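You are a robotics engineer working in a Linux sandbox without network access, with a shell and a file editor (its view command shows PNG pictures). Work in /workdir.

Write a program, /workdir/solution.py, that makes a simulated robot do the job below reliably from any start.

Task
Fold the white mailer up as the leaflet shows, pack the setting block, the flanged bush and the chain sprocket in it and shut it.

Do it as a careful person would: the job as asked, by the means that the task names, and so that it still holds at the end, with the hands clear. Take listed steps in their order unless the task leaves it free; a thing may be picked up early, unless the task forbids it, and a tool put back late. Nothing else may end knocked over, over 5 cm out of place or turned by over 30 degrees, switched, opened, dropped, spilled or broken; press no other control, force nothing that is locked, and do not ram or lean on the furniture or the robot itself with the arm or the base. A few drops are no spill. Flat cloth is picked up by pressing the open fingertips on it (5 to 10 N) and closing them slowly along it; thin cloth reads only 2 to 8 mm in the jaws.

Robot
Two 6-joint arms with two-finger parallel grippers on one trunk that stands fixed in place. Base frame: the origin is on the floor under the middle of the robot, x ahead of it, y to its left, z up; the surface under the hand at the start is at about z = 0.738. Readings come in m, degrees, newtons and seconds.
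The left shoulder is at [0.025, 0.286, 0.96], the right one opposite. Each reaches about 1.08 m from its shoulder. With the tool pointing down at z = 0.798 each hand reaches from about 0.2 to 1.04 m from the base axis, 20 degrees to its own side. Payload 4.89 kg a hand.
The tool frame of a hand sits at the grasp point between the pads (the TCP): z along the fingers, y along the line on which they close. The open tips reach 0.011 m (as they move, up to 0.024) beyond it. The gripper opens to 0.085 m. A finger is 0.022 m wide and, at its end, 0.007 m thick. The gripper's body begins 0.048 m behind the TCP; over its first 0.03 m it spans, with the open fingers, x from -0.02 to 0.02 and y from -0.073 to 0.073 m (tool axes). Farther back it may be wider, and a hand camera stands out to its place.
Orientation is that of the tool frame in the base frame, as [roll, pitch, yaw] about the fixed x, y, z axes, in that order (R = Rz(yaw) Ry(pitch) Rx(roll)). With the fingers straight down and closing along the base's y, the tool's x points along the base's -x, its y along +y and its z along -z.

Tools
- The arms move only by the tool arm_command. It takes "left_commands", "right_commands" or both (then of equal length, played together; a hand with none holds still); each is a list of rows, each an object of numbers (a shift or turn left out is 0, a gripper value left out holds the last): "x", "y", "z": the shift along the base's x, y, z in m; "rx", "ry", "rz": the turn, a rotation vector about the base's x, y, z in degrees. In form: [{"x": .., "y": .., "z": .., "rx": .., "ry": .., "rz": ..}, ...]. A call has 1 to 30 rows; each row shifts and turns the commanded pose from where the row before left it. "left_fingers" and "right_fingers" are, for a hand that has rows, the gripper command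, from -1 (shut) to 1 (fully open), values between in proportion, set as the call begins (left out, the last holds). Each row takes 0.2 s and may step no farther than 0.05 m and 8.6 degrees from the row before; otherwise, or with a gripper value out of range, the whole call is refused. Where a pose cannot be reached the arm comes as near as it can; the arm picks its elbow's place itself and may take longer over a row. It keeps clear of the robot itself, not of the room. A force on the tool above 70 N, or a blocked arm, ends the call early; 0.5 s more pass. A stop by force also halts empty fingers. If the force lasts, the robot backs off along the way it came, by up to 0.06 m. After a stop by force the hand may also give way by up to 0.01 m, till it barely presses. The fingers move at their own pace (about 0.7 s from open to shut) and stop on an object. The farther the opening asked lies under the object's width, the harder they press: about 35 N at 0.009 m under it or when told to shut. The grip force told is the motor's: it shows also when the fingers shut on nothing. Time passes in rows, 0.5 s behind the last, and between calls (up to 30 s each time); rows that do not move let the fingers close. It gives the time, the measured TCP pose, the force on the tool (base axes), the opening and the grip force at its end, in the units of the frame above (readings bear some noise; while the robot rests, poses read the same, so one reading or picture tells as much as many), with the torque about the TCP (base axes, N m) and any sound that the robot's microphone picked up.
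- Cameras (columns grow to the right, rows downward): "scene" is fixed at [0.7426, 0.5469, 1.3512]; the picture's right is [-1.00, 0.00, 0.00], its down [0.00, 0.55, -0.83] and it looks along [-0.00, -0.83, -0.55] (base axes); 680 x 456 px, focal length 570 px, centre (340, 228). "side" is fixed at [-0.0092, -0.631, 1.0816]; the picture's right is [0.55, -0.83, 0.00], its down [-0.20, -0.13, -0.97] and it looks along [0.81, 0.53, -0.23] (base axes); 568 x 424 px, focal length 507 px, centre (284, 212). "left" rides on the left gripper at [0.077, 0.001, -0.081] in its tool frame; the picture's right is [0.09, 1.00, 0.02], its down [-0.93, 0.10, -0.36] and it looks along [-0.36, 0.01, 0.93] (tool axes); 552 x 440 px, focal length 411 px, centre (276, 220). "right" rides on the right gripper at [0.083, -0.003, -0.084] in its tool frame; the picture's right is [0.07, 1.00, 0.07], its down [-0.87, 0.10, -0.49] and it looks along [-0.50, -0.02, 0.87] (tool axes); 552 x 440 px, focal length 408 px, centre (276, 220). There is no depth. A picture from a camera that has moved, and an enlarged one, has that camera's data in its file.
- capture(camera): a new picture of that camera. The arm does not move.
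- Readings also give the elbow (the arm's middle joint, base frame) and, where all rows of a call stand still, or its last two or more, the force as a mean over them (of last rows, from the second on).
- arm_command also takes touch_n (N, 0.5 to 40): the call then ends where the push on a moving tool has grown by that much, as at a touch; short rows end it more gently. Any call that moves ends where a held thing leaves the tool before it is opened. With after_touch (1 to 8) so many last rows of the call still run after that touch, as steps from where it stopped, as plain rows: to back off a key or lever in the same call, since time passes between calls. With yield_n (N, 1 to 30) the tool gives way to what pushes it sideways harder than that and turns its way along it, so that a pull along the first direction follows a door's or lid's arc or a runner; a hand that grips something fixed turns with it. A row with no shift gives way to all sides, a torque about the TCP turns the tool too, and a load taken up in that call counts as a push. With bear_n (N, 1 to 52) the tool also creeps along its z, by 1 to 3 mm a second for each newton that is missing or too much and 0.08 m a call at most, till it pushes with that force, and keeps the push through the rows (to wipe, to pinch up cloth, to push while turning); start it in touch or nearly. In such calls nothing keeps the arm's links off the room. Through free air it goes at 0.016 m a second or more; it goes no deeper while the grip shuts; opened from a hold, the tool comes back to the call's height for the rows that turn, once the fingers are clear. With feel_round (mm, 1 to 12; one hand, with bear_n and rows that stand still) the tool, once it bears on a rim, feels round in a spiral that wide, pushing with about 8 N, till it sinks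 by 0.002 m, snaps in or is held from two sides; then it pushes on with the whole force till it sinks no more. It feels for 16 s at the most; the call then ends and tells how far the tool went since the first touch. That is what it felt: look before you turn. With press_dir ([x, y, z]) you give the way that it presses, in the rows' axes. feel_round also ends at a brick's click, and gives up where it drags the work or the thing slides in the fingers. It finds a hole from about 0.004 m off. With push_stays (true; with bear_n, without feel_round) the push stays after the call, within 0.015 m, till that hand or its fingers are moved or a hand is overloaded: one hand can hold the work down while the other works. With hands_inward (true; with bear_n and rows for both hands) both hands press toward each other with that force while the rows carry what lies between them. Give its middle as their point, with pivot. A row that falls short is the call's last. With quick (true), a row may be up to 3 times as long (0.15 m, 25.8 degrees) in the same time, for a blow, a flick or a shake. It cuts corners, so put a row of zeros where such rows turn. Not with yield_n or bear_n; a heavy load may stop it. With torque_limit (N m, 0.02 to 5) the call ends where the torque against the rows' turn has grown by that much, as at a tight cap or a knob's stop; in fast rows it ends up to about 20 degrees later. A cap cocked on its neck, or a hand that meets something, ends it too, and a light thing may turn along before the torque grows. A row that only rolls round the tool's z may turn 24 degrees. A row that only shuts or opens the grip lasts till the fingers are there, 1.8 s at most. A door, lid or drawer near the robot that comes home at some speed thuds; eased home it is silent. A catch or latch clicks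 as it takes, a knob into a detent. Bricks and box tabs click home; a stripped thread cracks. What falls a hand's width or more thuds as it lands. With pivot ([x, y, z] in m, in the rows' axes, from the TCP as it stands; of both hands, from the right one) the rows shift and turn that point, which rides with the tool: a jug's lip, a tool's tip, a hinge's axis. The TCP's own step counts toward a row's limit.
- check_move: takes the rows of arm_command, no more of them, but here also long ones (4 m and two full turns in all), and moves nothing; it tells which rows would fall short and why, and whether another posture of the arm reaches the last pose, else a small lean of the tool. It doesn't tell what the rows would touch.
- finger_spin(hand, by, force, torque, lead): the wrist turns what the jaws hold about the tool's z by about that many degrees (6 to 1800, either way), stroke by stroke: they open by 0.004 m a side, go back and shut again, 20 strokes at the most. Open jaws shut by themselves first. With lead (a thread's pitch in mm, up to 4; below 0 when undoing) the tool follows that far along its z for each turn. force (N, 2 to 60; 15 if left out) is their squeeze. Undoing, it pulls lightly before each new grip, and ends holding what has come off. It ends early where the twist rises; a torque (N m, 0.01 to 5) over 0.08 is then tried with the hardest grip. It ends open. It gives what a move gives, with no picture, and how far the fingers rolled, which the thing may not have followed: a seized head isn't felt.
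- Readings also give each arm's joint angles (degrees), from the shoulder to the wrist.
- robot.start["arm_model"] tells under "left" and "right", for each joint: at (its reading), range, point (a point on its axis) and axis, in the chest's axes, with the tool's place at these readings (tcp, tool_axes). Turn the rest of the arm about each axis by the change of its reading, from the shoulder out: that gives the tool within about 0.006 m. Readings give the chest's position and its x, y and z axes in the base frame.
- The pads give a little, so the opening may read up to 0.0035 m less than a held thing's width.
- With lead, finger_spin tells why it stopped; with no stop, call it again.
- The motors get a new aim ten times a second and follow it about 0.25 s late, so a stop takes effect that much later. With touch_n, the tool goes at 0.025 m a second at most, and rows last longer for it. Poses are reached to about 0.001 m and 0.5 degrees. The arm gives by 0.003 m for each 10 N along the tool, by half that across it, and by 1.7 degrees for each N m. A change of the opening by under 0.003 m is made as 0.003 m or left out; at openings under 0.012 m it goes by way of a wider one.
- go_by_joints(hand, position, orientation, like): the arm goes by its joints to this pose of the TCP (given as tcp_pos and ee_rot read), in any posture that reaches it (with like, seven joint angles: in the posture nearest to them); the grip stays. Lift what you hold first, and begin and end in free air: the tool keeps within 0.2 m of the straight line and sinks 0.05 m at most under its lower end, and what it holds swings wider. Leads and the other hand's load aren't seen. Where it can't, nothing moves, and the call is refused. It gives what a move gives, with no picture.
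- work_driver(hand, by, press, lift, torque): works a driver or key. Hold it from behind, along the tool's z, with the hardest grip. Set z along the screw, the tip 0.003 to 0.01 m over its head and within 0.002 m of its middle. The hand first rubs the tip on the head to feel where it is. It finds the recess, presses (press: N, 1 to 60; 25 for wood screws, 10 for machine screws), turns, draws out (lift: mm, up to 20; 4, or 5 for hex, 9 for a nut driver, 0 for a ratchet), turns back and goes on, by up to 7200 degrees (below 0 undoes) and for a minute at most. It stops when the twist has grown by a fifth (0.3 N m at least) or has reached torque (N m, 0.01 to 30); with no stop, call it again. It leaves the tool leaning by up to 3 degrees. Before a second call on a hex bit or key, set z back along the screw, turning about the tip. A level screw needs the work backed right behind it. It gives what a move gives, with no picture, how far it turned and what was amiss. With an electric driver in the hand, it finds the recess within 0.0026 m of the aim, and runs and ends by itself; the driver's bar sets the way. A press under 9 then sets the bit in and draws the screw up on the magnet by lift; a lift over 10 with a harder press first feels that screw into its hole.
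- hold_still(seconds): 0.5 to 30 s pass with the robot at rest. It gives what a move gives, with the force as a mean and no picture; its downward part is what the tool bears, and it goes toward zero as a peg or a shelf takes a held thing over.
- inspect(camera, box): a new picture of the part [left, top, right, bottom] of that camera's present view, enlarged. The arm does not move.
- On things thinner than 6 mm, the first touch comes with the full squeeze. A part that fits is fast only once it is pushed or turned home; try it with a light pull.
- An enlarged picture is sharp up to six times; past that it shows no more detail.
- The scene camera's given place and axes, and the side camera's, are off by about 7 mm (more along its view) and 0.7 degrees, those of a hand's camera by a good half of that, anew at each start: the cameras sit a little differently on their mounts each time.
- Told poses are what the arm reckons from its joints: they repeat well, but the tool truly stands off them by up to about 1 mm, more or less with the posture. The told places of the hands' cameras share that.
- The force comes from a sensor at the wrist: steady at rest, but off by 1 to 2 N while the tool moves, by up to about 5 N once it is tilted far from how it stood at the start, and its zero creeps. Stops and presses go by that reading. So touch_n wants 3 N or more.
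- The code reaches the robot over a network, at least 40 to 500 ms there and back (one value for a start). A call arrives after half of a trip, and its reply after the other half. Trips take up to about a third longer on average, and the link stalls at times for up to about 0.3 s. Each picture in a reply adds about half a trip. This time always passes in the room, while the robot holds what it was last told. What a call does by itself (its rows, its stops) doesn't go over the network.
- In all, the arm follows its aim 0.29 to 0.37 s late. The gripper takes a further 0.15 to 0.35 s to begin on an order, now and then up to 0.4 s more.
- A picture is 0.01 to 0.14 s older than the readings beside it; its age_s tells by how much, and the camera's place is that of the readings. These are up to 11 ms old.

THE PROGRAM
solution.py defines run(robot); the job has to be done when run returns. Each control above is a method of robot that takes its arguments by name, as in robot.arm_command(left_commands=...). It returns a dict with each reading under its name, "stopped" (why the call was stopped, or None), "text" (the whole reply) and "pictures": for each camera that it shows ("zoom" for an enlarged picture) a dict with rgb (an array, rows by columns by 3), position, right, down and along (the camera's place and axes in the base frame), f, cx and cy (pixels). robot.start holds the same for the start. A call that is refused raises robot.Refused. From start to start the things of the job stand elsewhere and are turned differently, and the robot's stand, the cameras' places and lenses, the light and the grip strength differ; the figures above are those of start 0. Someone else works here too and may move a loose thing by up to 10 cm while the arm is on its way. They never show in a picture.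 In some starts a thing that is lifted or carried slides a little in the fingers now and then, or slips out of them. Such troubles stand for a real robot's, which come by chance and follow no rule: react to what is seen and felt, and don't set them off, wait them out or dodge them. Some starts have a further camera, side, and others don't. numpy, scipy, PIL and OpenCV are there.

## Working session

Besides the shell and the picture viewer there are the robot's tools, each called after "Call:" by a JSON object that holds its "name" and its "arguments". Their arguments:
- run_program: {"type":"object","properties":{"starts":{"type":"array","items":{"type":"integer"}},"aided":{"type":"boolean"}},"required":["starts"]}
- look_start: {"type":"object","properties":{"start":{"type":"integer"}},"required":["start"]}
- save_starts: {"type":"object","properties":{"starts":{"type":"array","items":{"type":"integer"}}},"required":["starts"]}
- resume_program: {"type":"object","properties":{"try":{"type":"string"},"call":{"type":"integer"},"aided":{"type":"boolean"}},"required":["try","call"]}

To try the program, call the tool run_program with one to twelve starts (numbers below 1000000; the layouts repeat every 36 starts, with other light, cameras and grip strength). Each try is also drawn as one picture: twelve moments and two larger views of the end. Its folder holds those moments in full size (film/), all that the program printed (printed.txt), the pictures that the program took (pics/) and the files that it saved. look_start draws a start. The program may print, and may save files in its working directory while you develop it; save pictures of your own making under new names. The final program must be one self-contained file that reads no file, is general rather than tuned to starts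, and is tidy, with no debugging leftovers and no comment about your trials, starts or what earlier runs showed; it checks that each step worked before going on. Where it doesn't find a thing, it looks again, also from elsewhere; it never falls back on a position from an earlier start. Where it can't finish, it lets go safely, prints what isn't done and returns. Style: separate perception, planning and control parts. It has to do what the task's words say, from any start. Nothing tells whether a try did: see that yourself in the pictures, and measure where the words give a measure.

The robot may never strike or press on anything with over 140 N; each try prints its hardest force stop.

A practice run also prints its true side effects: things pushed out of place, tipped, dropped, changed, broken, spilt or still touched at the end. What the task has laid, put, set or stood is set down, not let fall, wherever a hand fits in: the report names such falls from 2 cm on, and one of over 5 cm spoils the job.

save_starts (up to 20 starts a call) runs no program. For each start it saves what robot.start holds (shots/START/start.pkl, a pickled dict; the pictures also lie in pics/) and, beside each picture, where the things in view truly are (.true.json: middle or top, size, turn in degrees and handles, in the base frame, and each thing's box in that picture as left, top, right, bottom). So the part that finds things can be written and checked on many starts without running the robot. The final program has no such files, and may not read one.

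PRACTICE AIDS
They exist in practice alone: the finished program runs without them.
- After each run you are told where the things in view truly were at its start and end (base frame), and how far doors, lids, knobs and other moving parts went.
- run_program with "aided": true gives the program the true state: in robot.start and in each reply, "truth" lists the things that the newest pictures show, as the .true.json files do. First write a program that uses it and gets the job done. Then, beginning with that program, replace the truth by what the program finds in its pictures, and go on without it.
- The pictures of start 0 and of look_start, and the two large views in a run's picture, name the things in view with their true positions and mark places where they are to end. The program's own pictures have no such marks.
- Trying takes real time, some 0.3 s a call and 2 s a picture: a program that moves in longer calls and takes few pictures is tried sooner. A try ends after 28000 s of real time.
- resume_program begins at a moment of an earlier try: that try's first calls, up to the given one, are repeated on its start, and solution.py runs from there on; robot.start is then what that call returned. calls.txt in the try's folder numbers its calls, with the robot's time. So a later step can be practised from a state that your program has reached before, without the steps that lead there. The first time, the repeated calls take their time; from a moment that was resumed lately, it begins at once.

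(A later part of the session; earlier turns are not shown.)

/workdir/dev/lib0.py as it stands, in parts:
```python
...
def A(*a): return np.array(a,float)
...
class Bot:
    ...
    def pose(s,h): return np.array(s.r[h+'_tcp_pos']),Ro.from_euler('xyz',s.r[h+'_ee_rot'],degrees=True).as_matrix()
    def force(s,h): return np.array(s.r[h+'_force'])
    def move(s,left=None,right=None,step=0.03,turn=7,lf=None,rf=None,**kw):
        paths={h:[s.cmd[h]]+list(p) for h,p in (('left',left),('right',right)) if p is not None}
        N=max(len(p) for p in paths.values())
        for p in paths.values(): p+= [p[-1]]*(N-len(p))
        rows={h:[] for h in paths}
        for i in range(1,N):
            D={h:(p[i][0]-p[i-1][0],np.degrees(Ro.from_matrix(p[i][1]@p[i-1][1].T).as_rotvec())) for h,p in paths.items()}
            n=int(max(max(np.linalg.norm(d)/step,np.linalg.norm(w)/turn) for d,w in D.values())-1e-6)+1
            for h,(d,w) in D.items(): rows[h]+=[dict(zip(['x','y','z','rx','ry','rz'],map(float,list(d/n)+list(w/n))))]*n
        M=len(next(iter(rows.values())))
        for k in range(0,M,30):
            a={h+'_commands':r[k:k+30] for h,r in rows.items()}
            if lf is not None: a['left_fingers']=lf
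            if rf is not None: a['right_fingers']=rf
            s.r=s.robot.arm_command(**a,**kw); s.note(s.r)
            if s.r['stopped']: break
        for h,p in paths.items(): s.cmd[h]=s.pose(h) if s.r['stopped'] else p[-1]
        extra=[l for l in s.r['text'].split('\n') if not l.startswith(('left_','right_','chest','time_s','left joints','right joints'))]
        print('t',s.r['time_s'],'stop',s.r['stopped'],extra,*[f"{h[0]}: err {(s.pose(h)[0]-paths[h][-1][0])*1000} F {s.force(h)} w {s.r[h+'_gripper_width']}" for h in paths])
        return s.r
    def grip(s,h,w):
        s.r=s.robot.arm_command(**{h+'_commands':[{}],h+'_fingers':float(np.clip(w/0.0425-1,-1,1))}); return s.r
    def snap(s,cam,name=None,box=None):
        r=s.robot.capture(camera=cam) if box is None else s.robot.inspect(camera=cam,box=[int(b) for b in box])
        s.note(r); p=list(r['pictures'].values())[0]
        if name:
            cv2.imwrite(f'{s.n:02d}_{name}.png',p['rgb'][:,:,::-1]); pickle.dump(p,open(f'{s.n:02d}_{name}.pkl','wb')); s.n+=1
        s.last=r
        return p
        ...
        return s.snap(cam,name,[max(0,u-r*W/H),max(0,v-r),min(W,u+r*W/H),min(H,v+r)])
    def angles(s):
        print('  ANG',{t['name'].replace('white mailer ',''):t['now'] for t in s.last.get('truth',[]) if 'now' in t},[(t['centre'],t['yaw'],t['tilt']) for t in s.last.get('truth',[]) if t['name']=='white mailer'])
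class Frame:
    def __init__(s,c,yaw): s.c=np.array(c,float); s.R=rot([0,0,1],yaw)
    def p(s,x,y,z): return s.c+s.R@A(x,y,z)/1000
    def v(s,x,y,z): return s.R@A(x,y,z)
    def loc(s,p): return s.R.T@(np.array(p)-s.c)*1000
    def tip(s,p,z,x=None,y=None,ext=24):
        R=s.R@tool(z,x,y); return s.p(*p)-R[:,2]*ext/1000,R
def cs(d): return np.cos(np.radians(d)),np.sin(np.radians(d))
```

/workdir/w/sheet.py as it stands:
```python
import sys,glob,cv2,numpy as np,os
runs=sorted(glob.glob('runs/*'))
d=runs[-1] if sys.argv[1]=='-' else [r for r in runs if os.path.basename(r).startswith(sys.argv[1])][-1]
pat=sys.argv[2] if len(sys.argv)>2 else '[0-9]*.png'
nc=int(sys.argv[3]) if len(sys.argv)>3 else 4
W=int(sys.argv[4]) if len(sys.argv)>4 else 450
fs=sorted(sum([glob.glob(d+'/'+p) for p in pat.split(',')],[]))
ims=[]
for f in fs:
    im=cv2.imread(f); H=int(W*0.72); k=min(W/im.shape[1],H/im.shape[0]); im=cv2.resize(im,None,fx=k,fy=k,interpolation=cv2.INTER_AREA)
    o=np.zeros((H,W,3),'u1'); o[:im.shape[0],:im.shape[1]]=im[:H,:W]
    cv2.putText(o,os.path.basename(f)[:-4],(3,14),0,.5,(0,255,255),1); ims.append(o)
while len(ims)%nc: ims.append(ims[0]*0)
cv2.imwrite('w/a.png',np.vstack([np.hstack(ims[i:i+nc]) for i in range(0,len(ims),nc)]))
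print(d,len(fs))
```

Call:
{"name": "run_program", "arguments": {"starts": [28], "aided": true}}

```text
start 28: the program ran to its end; ended at 43 s after 32 calls; force stops 0; side effects: spares box is still touched; picture: runs/006_start28/film.png
truly, at the start (base frame, m): white mailer middle [0.739, -0.076, 0.746], turned -87.0 degrees; setting block middle [0.897, 0.148, 0.754], turned -17.0 degrees; white mailer inside top [0.743, -0.076, 0.747], turned -87.0 degrees; flanged bush middle [0.927, -0.371, 0.754], turned -156.0 degrees; chain sprocket middle [0.758, 0.278, 0.755], turned 176.0 degrees; white mailer right inner wall middle [0.747, -0.238, 0.746], turned to 0.0 degrees (shut 90.0, open 0.0); white mailer right front ear middle [0.67, -0.182, 0.746], turned to -0.0 degrees (shut 90.0, open 0.0); white mailer right wall top middle [0.746, -0.211, 0.746], turned to -0.0 degrees (shut 90.0, open 0.0); white mailer right outer wall middle [0.744, -0.184, 0.746], turned to -0.0 degrees (shut 90.0, open 0.0); white mailer left front ear middle [0.659, 0.022, 0.746], turned to -0.0 degrees (shut 90.0, open 0.0); white mailer left inner wall middle [0.73, 0.087, 0.746], turned to 0.0 degrees (shut 90.0, open 0.0); white mailer left wall top middle [0.731, 0.06, 0.746], turned to -0.0 degrees (shut 90.0, open 0.0); white mailer right back ear middle [0.819, -0.174, 0.746], turned to 0.0 degrees (shut 90.0, open 0.0); white mailer left outer wall middle [0.733, 0.032, 0.746], turned to -0.0 degrees (shut 90.0, open 0.0); white mailer front wall middle [0.663, -0.08, 0.746], turned to 0.0 degrees (shut 90.0, open 0.0); white mailer left back ear middle [0.808, 0.03, 0.746], turned to 0.0 degrees (shut 90.0, open 0.0)
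truly, at the end (base frame, m): white mailer middle [0.745, -0.075, 0.746], turned -86.0 degrees; setting block middle [0.897, 0.148, 0.754], turned -17.0 degrees; white mailer inside top [0.749, -0.075, 0.747], turned -86.0 degrees; flanged bush middle [0.927, -0.371, 0.754], turned -156.0 degrees; chain sprocket middle [0.758, 0.278, 0.755], turned 176.0 degrees; white mailer left outer wall middle [0.737, 0.032, 0.746], turned to 0.0 degrees (shut 90.0, open 0.0); white mailer back wall middle [0.821, -0.07, 0.746], turned to 0.1 degrees (shut 90.0, open 0.0); white mailer left back ear middle [0.812, 0.032, 0.746], turned to 0.0 degrees (shut 90.0, open 0.0); white mailer front wall middle [0.669, -0.081, 0.746], turned to 0.3 degrees (shut 90.0, open 0.0); white mailer left wall top middle [0.735, 0.06, 0.746], turned to -0.0 degrees (shut 90.0, open 0.0); white mailer left front ear middle [0.663, 0.021, 0.746], turned to 0.0 degrees (shut 90.0, open 0.0); white mailer right front ear middle [0.678, -0.182, 0.746], turned to 0.0 degrees (shut 90.0, open 0.0); white mailer left inner wall middle [0.733, 0.087, 0.746], turned to -0.0 degrees (shut 90.0, open 0.0); white mailer lid middle [0.895, -0.065, 0.746], turned to -0.0 degrees (shut 90.0, open 0.0); white mailer left lid wing middle [0.89, 0.025, 0.746], turned to 0.0 degrees (shut 90.0, open 0.0); white mailer right outer wall middle [0.752, -0.183, 0.746], turned to 0.0 degrees (shut 90.0, open 0.0)
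truly, parts that move: white mailer right inner wall turns from 90 (shut) to 0 (open) degrees: 0 at the start, 0 to 0 on the way, 0 at the end; white mailer right front ear turns from 90 (shut) to 0 (open) degrees: -0 at the start, -0 to -0 on the way, 0 at the end; white mailer right wall top turns from 90 (shut) to 0 (open) degrees: -0 at the start, -0 to -0 on the way, -0 at the end; white mailer right outer wall turns from 90 (shut) to 0 (open) degrees: -0 at the start, -0 to -0 on the way, 0 at the end; white mailer left front ear turns from 90 (shut) to 0 (open) degrees: -0 at the start, -0 to -0 on the way, 0 at the end; white mailer left inner wall turns from 90 (shut) to 0 (open) degrees: 0 at the start, 0 to 0 on the way, -0 at the end; white mailer left wall top turns from 90 (shut) to 0 (open) degrees: -0 at the start, -0 to -0 on the way, -0 at the end; white mailer right back ear turns from 90 (shut) to 0 (open) degrees: 0 at the start, 0 to 0 on the way, 0 at the end
, 'left lid wing': 0.0} [([0.745, -0.075, 0.746], -86.0, 0)]
t 25.1 stop None [] r: err [ 0.1194  0.664  -0.051 ] F [-0.3  0.3  0.2] w 0.0
  ANG {'front wall': 0.3, 'left outer wall': 0.0, 'back wall': 0.1, 'left back ear': 0.0, 'right front ear': 0.0, 'left wall top': -0.0, 'left front ear': 0.0, 'left inner wall': -0.0, 'right outer wall': 0.0, 'lid': 0.0, 'left lid wing': 0.0} [([0.745, -0.075, 0.746], -86.0, 0)]
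t 26.5 stop None [] r: err [ 0.9009  0.0753 -0.9754] F [ 0.1  0.5 -0.1] w 0.0
  ANG {'left outer wall': 0.0, 'front wall': 0.3, 'back wall': 0.1, 'left back ear': 0.0, 'right front ear': 0.0, 'left wall top': -0.0, 'left front ear': 0.0, 'left inner wall': -0.0, 'right outer wall': 0.0, 'lid': 0.0, 'left lid wing': 0.0} [([0.745, -0.075, 0.746], -86.0, 0)]
t 27.9 stop None [] r: err [ 0.6667 -0.1401 -0.0254] F [-0.4  0.3 -0.2] w 0.0
  ANG {'left outer wall': 0.0, 'front wall': 0.3, 'back wall': 0.1, 'left back ear': 0.0, 'right front ear': 0.0, 'left wall top': -0.0, 'left front ear': 0.0, 'left inner wall': -0.0, 'right outer wall': 0.0, 'lid': -0.0, 'left lid wing': 0.0} [([0.745, -0.075, 0.746], -86.0, 0)]
t 29.2 stop None [] r: err [ 1.0869 -0.047  -0.5524] F [ 0.   0.5 -0.3] w 0.0
  ANG {'left outer wall': 0.0, 'back wall': 0.1, 'front wall': 0.3, 'left back ear': 0.0, 'left wall top': -0.0, 'right front ear': 0.0, 'left front ear': 0.0, 'left inner wall': -0.0, 'right outer wall': 0.0, 'lid': -0.0, 'left lid wing': 0.0} [([0.745, -0.075, 0.746], -86.0, 0)]
t 30.6 stop None [] r: err [ 0.7507  0.096  -0.7   ] F [-0.4 -0.4 -0.2] w 0.0
  ANG {'left outer wall': 0.0, 'back wall': 0.1, 'front wall': 0.3, 'left back ear': 0.0, 'left wall top': -0.0, 'right front ear': 0.0, 'left front ear': 0.0, 'right outer wall': 0.0, 'left inner wall': -0.0, 'right wall top': -0.0, 'lid': -0.0} [([0.745, -0.075, 0.746], -86.0, 0)]
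t 32.0 stop None [] r: err [ 0.7024  0.5847 -0.8   ] F [0.3 0.4 0.2] w 0.0
  ANG {'left outer wall': 0.0, 'back wall': 0.1, 'left back ear': 0.0, 'front wall': 0.3, 'left wall top': -0.0, 'left front ear': 0.0, 'right front ear': 0.0, 'left inner wall': -0.0, 'lid': -0.0, 'left lid wing': 0.0, 'right outer wall': 0.0} [([0.745, -0.075, 0.746], -86.0, 0)]
  ANG {'left outer wall': 0.0, 'back wall': 0.1, 'left back ear': 0.0, 'front wall': 0.3, 'left wall top': -0.0, 'left front ear': 0.0, 'right front ear': 0.0, 'left inner wall': -0.0, 'lid': -0.0, 'left lid wing': 0.0, 'right outer wall': 0.0} [([0.745, -0.075, 0.746], -86.0, 0)]
```

```bash
cd /workdir; python3 w/sheet.py -; cut -c1-330 $(ls -d runs/* | tail -1)/printed.txt | head -24
```

```text
runs/006_start28 11
t 3.4 stop None [] l: err [0.0179 0.5474 0.3404] F [-2.1  1.  -1.1] w 0.0 r: err [-0.8948  0.18    0.2   ] F [-0.1  0.  -0.3] w 0.0
t 4.6 stop None [] l: err [0.1179 0.7474 0.5404] F [-2.3  0.6 -1.5] w 0.0 r: err [-0.1948  0.38    0.2   ] F [-0.2  0.7  0.6] w 0.0
t 6.7 stop stopped in row 7 (left hand): the force on the tool changed by as much as was asked; the commanded pose now lies on the row's line, as far along as the tool got ["stopped in row 7 (left hand): the force on the tool changed by as much as was asked; the commanded pose now lies on the row's line, as far along as the tool
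[-30.7113  19.9987   5.2644]
t 7.9 stop None [] l: err [0.  0.  0.1] F [-0.9  1.2 -0.4] w 0.0
t 8.8 stop None [] l: err [0.  0.  1.7] F [-2.2  1.4  2.8] w 0.0
t 10.1 stop None [] l: err [0.  0.  1.7] F [-1.9  0.9  3.3] w 0.0
t 13.0 stop stopped in row 12 (right hand): the force on the tool changed by as much as was asked; the commanded pose now lies on the row's line, as far along as the tool got ["stopped in row 12 (right hand): the force on the tool changed by as much as was asked; the commanded pose now lies on the row's line, as far along as the
table 0.7999999999999261
t 14.3 stop None [] r: err [0.1 0.  0. ] F [-0.2  0.3  0.3] w 0.0
t 15.1 stop None [] r: err [ 0.5052 -0.62    0.    ] F [-0.1  0.7 -0.3] w 0.0
t 18.4 stop None [] r: err [ 0.623   0.2996 -0.7   ] F [-0.9  0.6 -0.1] w 0.0
edge -94.3621993345892
t 19.7 stop None [] r: err [ 0.623   0.2996 -0.8   ] F [-0.8 -0.2  0. ] w 0.0
t 21.0 stop None [] r: err [ 0.7315  0.3634 -0.7502] F [ 0.   0.2 -0.7] w 0.0
  ANG {'front wall': 0.3, 'left outer wall': 0.0, 'back wall': 0.1, 'right front ear': 0.0, 'left back ear': 0.0, 'left wall top': -0.0, 'left front ear': 0.0, 'left inner wall': -0.0, 'right outer wall': 0.0, 'lid': 0.0, 'left lid wing': 0.0} [([0.745, -0.075, 0.746], -86.0, 0)]
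t 22.4 stop None [] r: err [ 0.3073  0.5412 -0.0795] F [-0.4 -0.1 -0.6] w 0.0
  ANG {'front wall': 0.3, 'left outer wall': 0.0, 'back wall': 0.1, 'right front ear': 0.0, 'left back ear': 0.0, 'left wall top': -0.0, 'left front ear': 0.0, 'left inner wall': -0.0, 'right outer wall': 0.0, 'lid': 0.0, 'left lid wing': 0.0} [([0.745, -0.075, 0.746], -86.0, 0)]
t 23.8 stop None [] r: err [ 0.5654  0.5394 -0.9468] F [ 0.2  0.2 -0.5] w 0.0
  ANG {'front wall': 0.3, 'left outer wall': 0.0, 'back wall': 0.1, 'left back ear': 0.0, 'right front ear': 0.0, 'left wall top': -0.0, 'left front ear': 0.0, 'left inner wall': -0.0, 'right outer wall': 0.0, 'lid': 0.0, 'left lid wing': 0.0} [([0.745, -0.075, 0.746], -86.0, 0)]
t 25.1 stop None [] r: err [ 0.1194  0.664  -0.051 ] F [-0.3  0.3  0.2] w 0.0
  ANG {'front wall': 0.3, 'left outer wall': 0.0, 'back wall': 0.1, 'left back ear': 0.0, 'right front ear': 0.0, 'left wall top': -0.0, 'left front ear': 0.0, 'left inner wall': -0.0, 'right outer wall': 0.0, 'lid': 0.0, 'left lid wing': 0.0} [([0.745, -0.075, 0.746], -86.0, 0)]
t 26.5 stop None [] r: err [ 0.9009  0.0753 -0.9754] F [ 0.1  0.5 -0.1] w 0.0
  ANG {'left outer wall': 0.0, 'front wall': 0.3, 'back wall': 0.1, 'left back ear': 0.0, 'right front ear': 0.0, 'left wall top': -0.0, 'left front ear': 0.0, 'left inner wall': -0.0, 'right outer wall': 0.0, 'lid': 0.0, 'left lid wing': 0.0} [([0.745, -0.075, 0.746], -86.0, 0)]
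```

View /workdir/w/a.png

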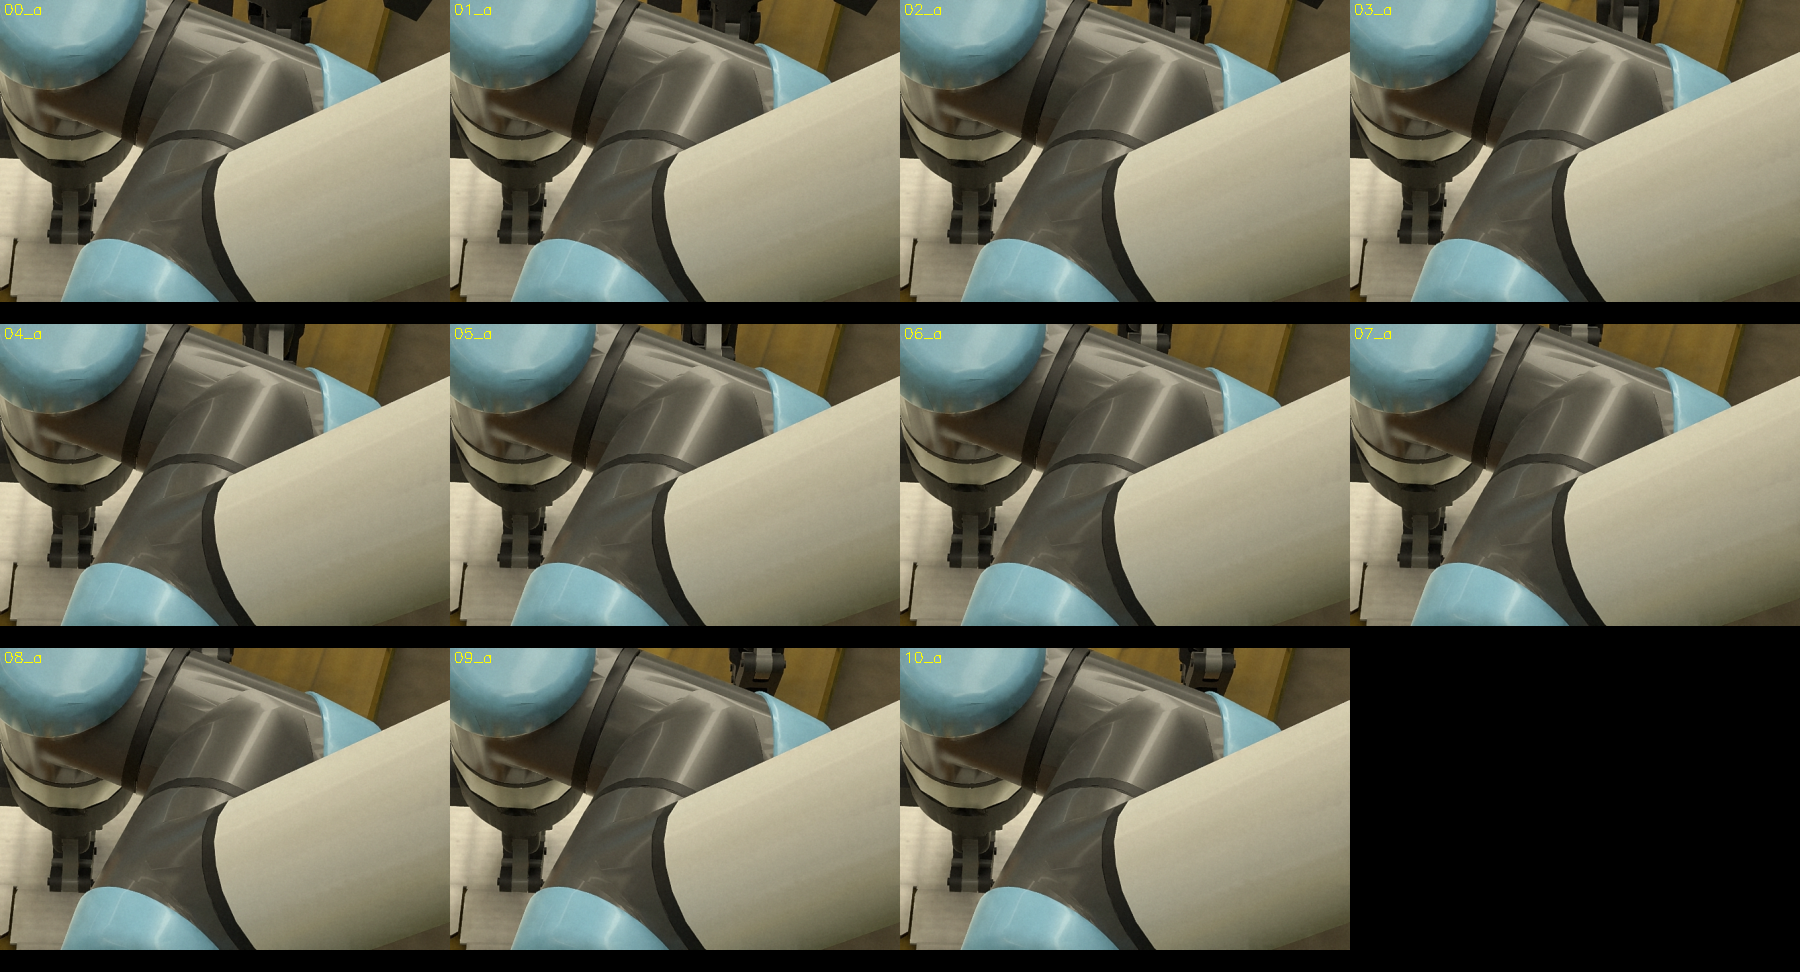

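```bash
cd /workdir; python3 - <<'E'
s=open('dev/lib0.py').read()
a=s.index("        extra=[l for"); e=s.index("        return s.r\n    def grip")
s=s[:a]+'''        extra=[l for l in s.r['text'].split('\\n') if not l.startswith(('left_','right_','chest','time_s','left joints','right joints','stopped'))]
        F=getattr(s,'F',None); Q=F.R.T if F else np.eye(3)
        print('t',s.r['time_s'],(s.r['stopped'] or '')[:70],*extra,*[f"| {h[0]}: e {np.round(Q@(s.pose(h)[0]-s.cmd[h][0])*1000,1)} F {np.round(Q@s.force(h),1)}" for h in ('left','right')])
'''+s[e:]
a=s.index("    def angles"); e=s.index("class Frame")
s=s[:a]+'''    def angles(s):
        short=lambda n:''.join(w[0] for w in n.replace('white mailer ','').split())
        print('  ANG',' '.join(f"{short(t['name'])}={t['now']:.0f}" for t in sorted(s.last.get('truth',[]),key=lambda t:t['name']) if abs(t.get('now',0))>0.6),*[(t['centre'],t['yaw'],t['tilt']) for t in s.last.get('truth',[]) if t['name']=='white mailer'])
    def rel(s,h,d): return (s.cmd[h][0]+np.asarray(d),s.cmd[h][1])
'''+s[e:]
open('dev/lib0.py','w').write(s)
E
cat > dev/e1.py <<'E'
def run(robot):
    b=Bot(robot)
    F=b.F=Frame([0.739,-0.076,0.7445],-87)
    c,s=cs(35)
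    hold=lambda z:F.tip((-10,20,z),(s,0,-c),y=(0,1,0))
    hold=lambda z:F.tip((-10,20,z),(s,0,-c),x=(-1,0,0))
    ft=lambda y,z:F.tip((30,y+-11,z),(0,0,-1),x=(0,-1,0))
    b.move(left=[hold(100)],right=[ft(-108,100)],lf=-1,rf=-1)
    b.move(left=[hold(20)],right=[ft(-108,10)])
    b.move(left=[hold(0)],touch_n=4,step=0.002); print(F.loc(b.pose('left')[0]+b.pose('left')[1][:,2]*0.024))
    b.move(left=[b.cmd['left']]*3)
    b.move(left=[b.rel('left',A(0,0,-0.006))]*4)
    b.move(right=[ft(-108,-5)],touch_n=3,step=0.001); z=F.loc(b.pose('right')[0])[2]-24; print('table',z)
    b.move(right=[ft(-108,z+0.7)])
    b.snap('right','a'); b.angles()
    for y in (-103,-102,-101,-100,-99,-98,-97):
        b.move(right=[ft(y,z+0.7)]*4)
    b.snap('right','a'); b.angles()
    L=48.7
    for a in (3,6,10,20,30,45,60,75,90):
        c,s=cs(a)
        b.move(right=[ft(y+L-(L*c+1.5*s)+a*0.03,z+0.7+L*s+1.5*(1-c))]*3)
        b.snap('right','a'); b.angles()
    b.move(right=[ft(-110,z+50)])
    b.snap('right','a'); b.angles()
E
cat dev/lib0.py dev/e1.py > solution.py
```

```text
(no output)
```

Call:
{"name": "run_program", "arguments": {"starts": [28], "aided": true}}

```text
start 28: the program ran to its end; ended at 37 s after 36 calls; force stops 0; side effects: spares box is still touched; picture: runs/007_start28/film.png
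truly, at the start (base frame, m): white mailer middle [0.739, -0.076, 0.746], turned -87.0 degrees; setting block middle [0.897, 0.148, 0.754], turned -17.0 degrees; white mailer inside top [0.743, -0.076, 0.747], turned -87.0 degrees; flanged bush middle [0.927, -0.371, 0.754], turned -156.0 degrees; chain sprocket middle [0.758, 0.278, 0.755], turned 176.0 degrees; white mailer right inner wall middle [0.747, -0.238, 0.746], turned to 0.0 degrees (shut 90.0, open 0.0); white mailer right front ear middle [0.67, -0.182, 0.746], turned to -0.0 degrees (shut 90.0, open 0.0); white mailer right wall top middle [0.746, -0.211, 0.746], turned to -0.0 degrees (shut 90.0, open 0.0); white mailer right outer wall middle [0.744, -0.184, 0.746], turned to -0.0 degrees (shut 90.0, open 0.0); white mailer left front ear middle [0.659, 0.022, 0.746], turned to -0.0 degrees (shut 90.0, open 0.0); white mailer left inner wall middle [0.73, 0.087, 0.746], turned to 0.0 degrees (shut 90.0, open 0.0); white mailer left wall top middle [0.731, 0.06, 0.746], turned to -0.0 degrees (shut 90.0, open 0.0); white mailer right back ear middle [0.819, -0.174, 0.746], turned to 0.0 degrees (shut 90.0, open 0.0); white mailer left outer wall middle [0.733, 0.032, 0.746], turned to -0.0 degrees (shut 90.0, open 0.0); white mailer front wall middle [0.663, -0.08, 0.746], turned to 0.0 degrees (shut 90.0, open 0.0); white mailer left back ear middle [0.808, 0.03, 0.746], turned to 0.0 degrees (shut 90.0, open 0.0)
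truly, at the end (base frame, m): white mailer middle [0.743, -0.075, 0.746], turned -86.0 degrees; setting block middle [0.897, 0.148, 0.754], turned -17.0 degrees; white mailer inside top [0.747, -0.075, 0.747], turned -86.0 degrees; flanged bush middle [0.927, -0.371, 0.754], turned -156.0 degrees; chain sprocket middle [0.758, 0.278, 0.755], turned 176.0 degrees; white mailer back wall middle [0.819, -0.071, 0.746], turned to 0.0 degrees (shut 90.0, open 0.0); white mailer left outer wall middle [0.736, 0.032, 0.746], turned to 0.0 degrees (shut 90.0, open 0.0); white mailer front wall middle [0.667, -0.08, 0.746], turned to 0.1 degrees (shut 90.0, open 0.0); white mailer left back ear middle [0.811, 0.031, 0.746], turned to 0.0 degrees (shut 90.0, open 0.0); white mailer right front ear middle [0.674, -0.182, 0.746], turned to 0.0 degrees (shut 90.0, open 0.0); white mailer left wall top middle [0.734, 0.06, 0.746], turned to -0.0 degrees (shut 90.0, open 0.0); white mailer left front ear middle [0.662, 0.022, 0.746], turned to 0.0 degrees (shut 90.0, open 0.0); white mailer right outer wall middle [0.749, -0.183, 0.746], turned to 0.0 degrees (shut 90.0, open 0.0); white mailer lid middle [0.893, -0.066, 0.746], turned to -0.0 degrees (shut 90.0, open 0.0); white mailer right back ear middle [0.823, -0.173, 0.746], turned to 0.0 degrees (shut 90.0, open 0.0); white mailer left inner wall middle [0.732, 0.087, 0.746], turned to -0.0 degrees (shut 90.0, open 0.0)
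truly, parts that move: white mailer right inner wall turns from 90 (shut) to 0 (open) degrees: 0 at the start, 0 to 0 on the way, 0 at the end; white mailer right front ear turns from 90 (shut) to 0 (open) degrees: -0 at the start, -0 to -0 on the way, 0 at the end; white mailer right wall top turns from 90 (shut) to 0 (open) degrees: -0 at the start, -0 to -0 on the way, -0 at the end; white mailer right outer wall turns from 90 (shut) to 0 (open) degrees: -0 at the start, -0 to -0 on the way, 0 at the end; white mailer left front ear turns from 90 (shut) to 0 (open) degrees: -0 at the start, -0 to -0 on the way, 0 at the end; white mailer left inner wall turns from 90 (shut) to 0 (open) degrees: 0 at the start, 0 to 0 on the way, -0 at the end; white mailer left wall top turns from 90 (shut) to 0 (open) degrees: -0 at the start, -0 to -0 on the way, -0 at the end; white mailer right back ear turns from 90 (shut) to 0 (open) degrees: 0 at the start, 0 to 0 on the way, 0 at the end
.4 -0.5] F [-0.4 -0.1  0.3]
t 9.7  | l: e [-0.  -0.1  5.6] F [-2.  -4.3  9.9] | r: e [ 0.7  0.2 -0.2] F [-0.  -0.3  0. ]
t 12.5 stopped in row 11 (right hand): the force on the tool changed by as mu | l: e [-0.1 -0.1  6. ] F [-1.6 -1.7  0.8] | r: e [0. 0. 0.] F [-0.2 -0.8  2.3]
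table 0.4999999999999609
t 13.3  | l: e [-0.1 -0.1  6. ] F [-1.4 -2.3  0.4] | r: e [ 0.3  0.1 -0.6] F [-0.7  0.3  0.2]
  ANG  ([0.739, -0.076, 0.746], -87.0, 0)
t 14.9  | l: e [-0.1 -0.1  6. ] F [-1.4 -2.4  0.2] | r: e [-0.1  0.5 -0.7] F [-0.4 -0.8 -0.5]
t 16.4  | l: e [-0.1 -0.1  6. ] F [-1.7 -2.3  0.4] | r: e [ 0.7  0.4 -0.3] F [-0.5 -0.5 -0.7]
t 17.8  | l: e [-0.1 -0.1  6. ] F [-1.5 -2.6  0.3] | r: e [ 0.7  0.2 -0.5] F [-0.2 -0.6  0. ]
t 19.3  | l: e [-0.2  0.   6. ] F [-2.  -1.4  0.1] | r: e [ 0.5  0.2 -0.4] F [-0.3 -0.8  0.4]
t 20.7  | l: e [-0.2  0.   6. ] F [-1.3 -1.7  0. ] | r: e [ 0.5  0.4 -0.3] F [-0.1 -1.1  0.1]
t 22.2  | l: e [-0.1  0.   6. ] F [-1.5 -1.8  0.4] | r: e [ 0.4  0.3 -0.2] F [ 0.2 -1.1  0.2]
t 23.7  | l: e [-0.1  0.   6. ] F [-1.4 -1.7  0.4] | r: e [ 0.2  0.7 -0.1] F [ 0.3 -1.6  0.6]
  ANG  ([0.742, -0.075, 0.746], -86.0, 0)
t 25.0  | l: e [-0.2 -0.2  6. ] F [-1.7 -2.2  0.3] | r: e [ 0.6  0.2 -0.5] F [ 0.1 -0.8 -0.3]
  ANG  ([0.742, -0.075, 0.746], -86.0, 0)
t 26.4  | l: e [-0.2 -0.1  6. ] F [-1.6 -2.7 -0.1] | r: e [ 0.2 -0.2  0.1] F [-0.  -0.5 -0.7]
  ANG  ([0.742, -0.075, 0.746], -86.0, 0)
t 27.7  | l: e [-0.2 -0.1  6. ] F [-1.4 -2.2  0.3] | r: e [ 0.5  0.6 -0.2] F [-0.2  0.1  0.1]
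  ANG  ([0.742, -0.075, 0.746], -86.0, 0)
t 29.1  | l: e [-0.2 -0.1  6. ] F [-2.  -2.5  0.5] | r: e [ 0.  -0.   0.1] F [-0.1 -0.6  0.1]
  ANG  ([0.742, -0.075, 0.746], -86.0, 0)
t 30.5  | l: e [-0.1 -0.1  6. ] F [-1.4 -2.4  0.2] | r: e [-0.2  0.3 -0.3] F [ 0.4 -0.3 -0.4]
  ANG  ([0.742, -0.075, 0.746], -86.0, 0)
t 31.8  | l: e [-0.1 -0.1  6. ] F [-2.  -2.5  0.4] | r: e [ 0.2  0.7 -0.2] F [-0.3 -0.2  0.1]
  ANG  ([0.742, -0.075, 0.746], -86.0, 0)
t 33.2  | l: e [-0.1 -0.1  6. ] F [-1.5 -2.2  0.4] | r: e [ 0.7  0.  -0.5] F [-0.4 -0.6 -0.3]
  ANG  ([0.742, -0.075, 0.746], -86.0, 0)
t 34.6  | l: e [-0.1 -0.2  6. ] F [-1.8 -2.3  0.3] | r: e [ 0.4  0.2 -0.2] F [-0.4  0.1  0. ]
  ANG  ([0.742, -0.075, 0.746], -86.0, 0)
t 35.9  | l: e [-0.1 -0.1  6. ] F [-1.5 -2.2  0.4] | r: e [ 0.3  0.4 -0.5] F [-0.6 -0.2 -0.1]
  ANG  ([0.742, -0.075, 0.746], -86.0, 0)
t 37.3  | l: e [-0.2 -0.1  6. ] F [-3.5 -2.5  1.8] | r: e [ 0.3  0.  -0.6] F [-0.2  0.3  0.7]
  ANG  ([0.743, -0.075, 0.746], -86.0, 0)
```

```bash
cd /workdir; python3 w/sheet.py - ; cut -c1-330 $(ls -d runs/* | tail -1)/printed.txt | head -16
```

```text
runs/007_start28 12
t 3.5  | l: e [ 1.  -0.2 -0.7] F [-0.6 -1.7 -0.4] | r: e [ 0.3  0.8 -0.3] F [-0.2  0.  -0.4]
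t 4.7  | l: e [ 0.7  0.  -0.9] F [-0.6 -2.2 -0.5] | r: e [ 0.7  0.7 -0.4] F [-0.1 -0.6  0.3]
t 6.9 stopped in row 8 (left hand): the force on the tool changed by as much | l: e [0. 0. 0.] F [-1.7 -1.8  0.2] | r: e [ 0.7  0.5 -0.5] F [ 0.2 -0.4 -0.2]
[-9.5513 20.0879  9.0164]
t 8.2  | l: e [ 0.1 -0.1  0.1] F [-1.8 -1.5 -0.4] | r: e [ 0.7  0.4 -0.5] F [-0.4 -0.1  0.3]
t 9.7  | l: e [-0.  -0.1  5.6] F [-2.  -4.3  9.9] | r: e [ 0.7  0.2 -0.2] F [-0.  -0.3  0. ]
t 12.5 stopped in row 11 (right hand): the force on the tool changed by as mu | l: e [-0.1 -0.1  6. ] F [-1.6 -1.7  0.8] | r: e [0. 0. 0.] F [-0.2 -0.8  2.3]
table 0.4999999999999609
t 13.3  | l: e [-0.1 -0.1  6. ] F [-1.4 -2.3  0.4] | r: e [ 0.3  0.1 -0.6] F [-0.7  0.3  0.2]
  ANG  ([0.739, -0.076, 0.746], -87.0, 0)
t 14.9  | l: e [-0.1 -0.1  6. ] F [-1.4 -2.4  0.2] | r: e [-0.1  0.5 -0.7] F [-0.4 -0.8 -0.5]
t 16.4  | l: e [-0.1 -0.1  6. ] F [-1.7 -2.3  0.4] | r: e [ 0.7  0.4 -0.3] F [-0.5 -0.5 -0.7]
t 17.8  | l: e [-0.1 -0.1  6. ] F [-1.5 -2.6  0.3] | r: e [ 0.7  0.2 -0.5] F [-0.2 -0.6  0. ]
t 19.3  | l: e [-0.2  0.   6. ] F [-2.  -1.4  0.1] | r: e [ 0.5  0.2 -0.4] F [-0.3 -0.8  0.4]
t 20.7  | l: e [-0.2  0.   6. ] F [-1.3 -1.7  0. ] | r: e [ 0.5  0.4 -0.3] F [-0.1 -1.1  0.1]
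t 22.2  | l: e [-0.1  0.   6. ] F [-1.5 -1.8  0.4] | r: e [ 0.4  0.3 -0.2] F [ 0.2 -1.1  0.2]
```

View /workdir/w/a.png

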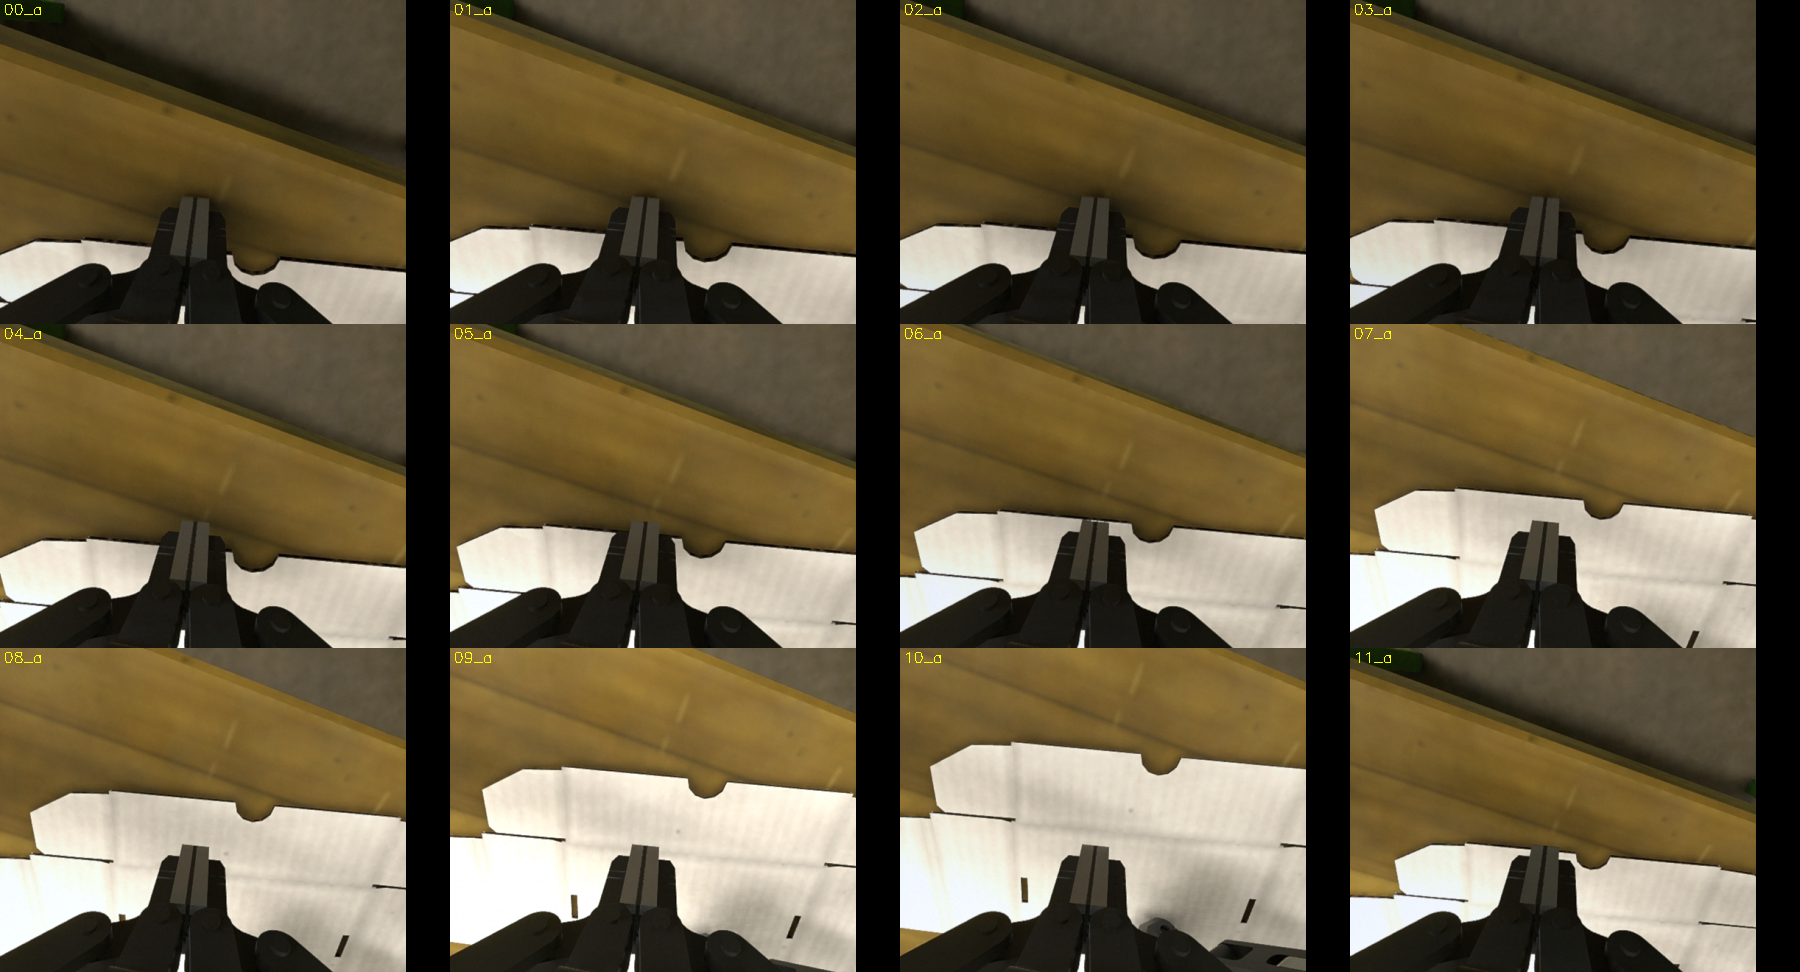

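```bash
cd /workdir; cat > dev/e1.py <<'E'
def run(robot):
    b=Bot(robot)
    F=b.F=Frame([0.739,-0.076,0.7445],-87)
    c,s=cs(35)
    hold=lambda z:F.tip((-10,20,z),(s,0,-c),x=(-1,0,0))
    ft=lambda y,z:F.tip((30,y+-11,z),(0,0,-1),x=(0,-1,0))
    b.move(left=[hold(100)],right=[ft(-108,100)],lf=-1,rf=-1)
    b.move(left=[hold(14)],right=[ft(-108,10)])
    b.move(left=[b.cmd['left']]*8,bear_n=15,press_dir=[0,0,-1],push_stays=True); print(b.r['text'])
    b.move(right=[ft(-108,-5)],touch_n=3,step=0.001); z=F.loc(b.pose('right')[0])[2]-24; print('table',z)
    b.move(right=[ft(-108,z+0.7)])
    b.snap('right','a'); b.angles()
    for y in (-102,-101,-100,-99):
        b.move(right=[ft(y,z+0.7)]*4)
    b.snap('right','a'); b.angles()
    L=48.7
    for a in (3,6,10,20,30,45,60,75,90):
        c,s=cs(a)
        b.move(right=[ft(y+L-(L*c+1.5*s)+a*0.0,z+0.7+L*s+1.5*(1-c))]*3)
        b.snap('right','a'); b.angles()
    b.move(right=[ft(-110,z+50)])
    b.snap('right','a'); b.angles()
    robot.hold_still(seconds=10)
    b.snap('right','a'); b.angles()
E
cat dev/lib0.py dev/e1.py > solution.py
```

```text
(no output)
```

Call:
{"name": "run_program", "arguments": {"starts": [28], "aided": true}}

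```text
start 28: the program ran to its end; ended at 41 s after 33 calls; force stops 0; side effects: spares box is still touched; picture: runs/008_start28/film.png
truly, at the start (base frame, m): white mailer middle [0.739, -0.076, 0.746], turned -87.0 degrees; setting block middle [0.897, 0.148, 0.754], turned -17.0 degrees; white mailer inside top [0.743, -0.076, 0.747], turned -87.0 degrees; flanged bush middle [0.927, -0.371, 0.754], turned -156.0 degrees; chain sprocket middle [0.758, 0.278, 0.755], turned 176.0 degrees; white mailer right inner wall middle [0.747, -0.238, 0.746], turned to 0.0 degrees (shut 90.0, open 0.0); white mailer right front ear middle [0.67, -0.182, 0.746], turned to -0.0 degrees (shut 90.0, open 0.0); white mailer right wall top middle [0.746, -0.211, 0.746], turned to -0.0 degrees (shut 90.0, open 0.0); white mailer right outer wall middle [0.744, -0.184, 0.746], turned to -0.0 degrees (shut 90.0, open 0.0); white mailer left front ear middle [0.659, 0.022, 0.746], turned to -0.0 degrees (shut 90.0, open 0.0); white mailer left inner wall middle [0.73, 0.087, 0.746], turned to 0.0 degrees (shut 90.0, open 0.0); white mailer left wall top middle [0.731, 0.06, 0.746], turned to -0.0 degrees (shut 90.0, open 0.0); white mailer right back ear middle [0.819, -0.174, 0.746], turned to 0.0 degrees (shut 90.0, open 0.0); white mailer left outer wall middle [0.733, 0.032, 0.746], turned to -0.0 degrees (shut 90.0, open 0.0); white mailer front wall middle [0.663, -0.08, 0.746], turned to 0.0 degrees (shut 90.0, open 0.0); white mailer left back ear middle [0.808, 0.03, 0.746], turned to 0.0 degrees (shut 90.0, open 0.0)
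truly, at the end (base frame, m): white mailer middle [0.74, -0.076, 0.746], turned -87.0 degrees; setting block middle [0.897, 0.148, 0.754], turned -17.0 degrees; white mailer inside top [0.744, -0.076, 0.747], turned -87.0 degrees; flanged bush middle [0.927, -0.371, 0.754], turned -156.0 degrees; chain sprocket middle [0.758, 0.278, 0.755], turned 176.0 degrees; white mailer back wall middle [0.816, -0.072, 0.746], turned to 0.0 degrees (shut 90.0, open 0.0); white mailer front wall middle [0.664, -0.08, 0.747], turned to 1.3 degrees (shut 90.0, open 0.0); white mailer left outer wall middle [0.734, 0.032, 0.746], turned to 0.0 degrees (shut 90.0, open 0.0); white mailer left back ear middle [0.808, 0.03, 0.746], turned to 0.0 degrees (shut 90.0, open 0.0); white mailer right front ear middle [0.671, -0.182, 0.747], turned to 0.0 degrees (shut 90.0, open 0.0); white mailer left wall top middle [0.732, 0.06, 0.746], turned to -0.0 degrees (shut 90.0, open 0.0); white mailer left front ear middle [0.659, 0.022, 0.747], turned to 0.0 degrees (shut 90.0, open 0.0); white mailer lid middle [0.89, -0.067, 0.746], turned to -0.0 degrees (shut 90.0, open 0.0); white mailer right outer wall middle [0.746, -0.184, 0.746], turned to 0.0 degrees (shut 90.0, open 0.0); white mailer right back ear middle [0.82, -0.174, 0.746], turned to 0.0 degrees (shut 90.0, open 0.0); white mailer left inner wall middle [0.73, 0.087, 0.746], turned to -0.0 degrees (shut 90.0, open 0.0)
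truly, parts that move: white mailer right inner wall turns from 90 (shut) to 0 (open) degrees: 0 at the start, 0 to 0 on the way, 0 at the end; white mailer right front ear turns from 90 (shut) to 0 (open) degrees: -0 at the start, -0 to -0 on the way, 0 at the end; white mailer right wall top turns from 90 (shut) to 0 (open) degrees: -0 at the start, -0 to -0 on the way, -0 at the end; white mailer right outer wall turns from 90 (shut) to 0 (open) degrees: -0 at the start, -0 to -0 on the way, 0 at the end; white mailer left front ear turns from 90 (shut) to 0 (open) degrees: -0 at the start, -0 to -0 on the way, 0 at the end; white mailer left inner wall turns from 90 (shut) to 0 (open) degrees: 0 at the start, 0 to 0 on the way, -0 at the end; white mailer left wall top turns from 90 (shut) to 0 (open) degrees: -0 at the start, -0 to -0 on the way, -0 at the end; white mailer right back ear turns from 90 (shut) to 0 (open) degrees: 0 at the start, 0 to 0 on the way, 0 at the end
, 0.02]
right_gripper_width: 0.0
right_grip_force: 23.4
right_joint angles: [16.5, 36.6, 0.0, 99.2, 135.8, 89.8, 13.6]
right_elbow: [0.3011, -0.3411, 1.3009]
left joints allow a turn about the tool's z of: [100.0, -240.0]
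chest position: [-0.0005, 0.0, 0.96]
chest axes: [[1.0, 0.0, 0.0005], [0.0, 1.0, 0.0], [-0.0005, 0.0, 1.0]]
t 9.8 stopped in row 11 (right hand): the force on the tool changed by as mu | l: e [ 0.5  0.4 -5.5] F [-1.3 -5.4 14.9] | r: e [0. 0. 0.] F [-0.2  0.5 -0.1]
table 1.1999999999999922
t 10.6  | l: e [ 0.5  0.4 -5.5] F [-0.8 -5.9 14.5] | r: e [ 0.5 -0.2 -0.5] F [-0.3  0.  -0.4]
  ANG  ([0.739, -0.076, 0.746], -87.0, 0)
t 12.2  | l: e [ 0.5  0.4 -5.5] F [-1.  -5.5 14.8] | r: e [ 0.5 -0.3 -0.4] F [-0.  -0.2 -0.1]
t 13.7  | l: e [ 0.5  0.4 -5.5] F [-1.4 -5.3 14.4] | r: e [ 0.4  0.4 -0.4] F [ 0.1 -0.3  0. ]
t 15.1  | l: e [ 0.5  0.5 -5.5] F [-0.8 -5.4 14.7] | r: e [ 0.1 -0.1 -0.5] F [ 0.5 -2.7  0.6]
t 16.6  | l: e [ 0.2  1.  -5.4] F [-1.  -3.7 14.7] | r: e [ 0.1 -0.6 -0.6] F [ 0.6 -3.6 -0.1]
  ANG  ([0.74, -0.076, 0.746], -87.0, 0)
t 17.9  | l: e [ 0.2  1.  -5.4] F [-1.5 -3.6 14.6] | r: e [-0.  -0.4 -1.2] F [-0.4 -3.2 -0.1]
  ANG fw=2 ([0.74, -0.076, 0.746], -87.0, 0)
t 19.3  | l: e [ 0.2  1.  -5.5] F [-1.4 -3.6 14.2] | r: e [-0.2 -0.  -0.8] F [-0.7 -0.4  0. ]
  ANG fw=1 ([0.74, -0.076, 0.746], -87.0, 0)
t 20.7  | l: e [ 0.2  1.  -5.5] F [-1.2 -3.6 14.3] | r: e [-0.6  0.3 -0.9] F [-0.2  0.  -0.1]
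  ANG fw=1 ([0.74, -0.076, 0.746], -87.0, 0)
t 22.0  | l: e [ 0.2  1.  -5.5] F [-1.  -3.9 14.7] | r: e [-0.3  0.1 -0.9] F [-0.5  0.2 -0.7]
  ANG fw=1 ([0.74, -0.076, 0.746], -87.0, 0)
t 23.4  | l: e [ 0.2  1.  -5.5] F [-1.3 -3.5 14.6] | r: e [ 0.3  0.3 -0.5] F [-0.  -0.6 -0.2]
  ANG fw=1 ([0.74, -0.076, 0.746], -87.0, 0)
t 24.8  | l: e [ 0.2  1.  -5.5] F [-1.  -3.9 14.4] | r: e [ 0.3 -0.1 -1. ] F [-0.4  0.  -0.1]
  ANG fw=1 ([0.74, -0.076, 0.746], -87.0, 0)
t 26.1  | l: e [ 0.2  1.  -5.5] F [-1.1 -3.4 14.4] | r: e [ 0.7 -0.1 -0.5] F [-0.4 -0.2 -0.2]
  ANG fw=1 ([0.74, -0.076, 0.746], -87.0, 0)
t 27.5  | l: e [ 0.2  1.  -5.5] F [-1.3 -3.4 14.8] | r: e [ 0.7  0.1 -1.2] F [-0.4 -0.4  0.2]
  ANG fw=1 ([0.74, -0.076, 0.746], -87.0, 0)
t 28.9  | l: e [ 0.2  1.  -5.5] F [-1.2 -3.4 14.7] | r: e [ 0.5  0.1 -1.1] F [-0.6 -0.7  0.2]
  ANG fw=1 ([0.74, -0.076, 0.746], -87.0, 0)
t 30.2  | l: e [ 0.2  1.  -5.4] F [-1.4 -3.3 14.3] | r: e [-0.2 -0.3 -0.8] F [ 0.3  0.3 -0.2]
  ANG fw=1 ([0.74, -0.076, 0.746], -87.0, 0)
  ANG fw=1 ([0.74, -0.076, 0.746], -87.0, 0)
```

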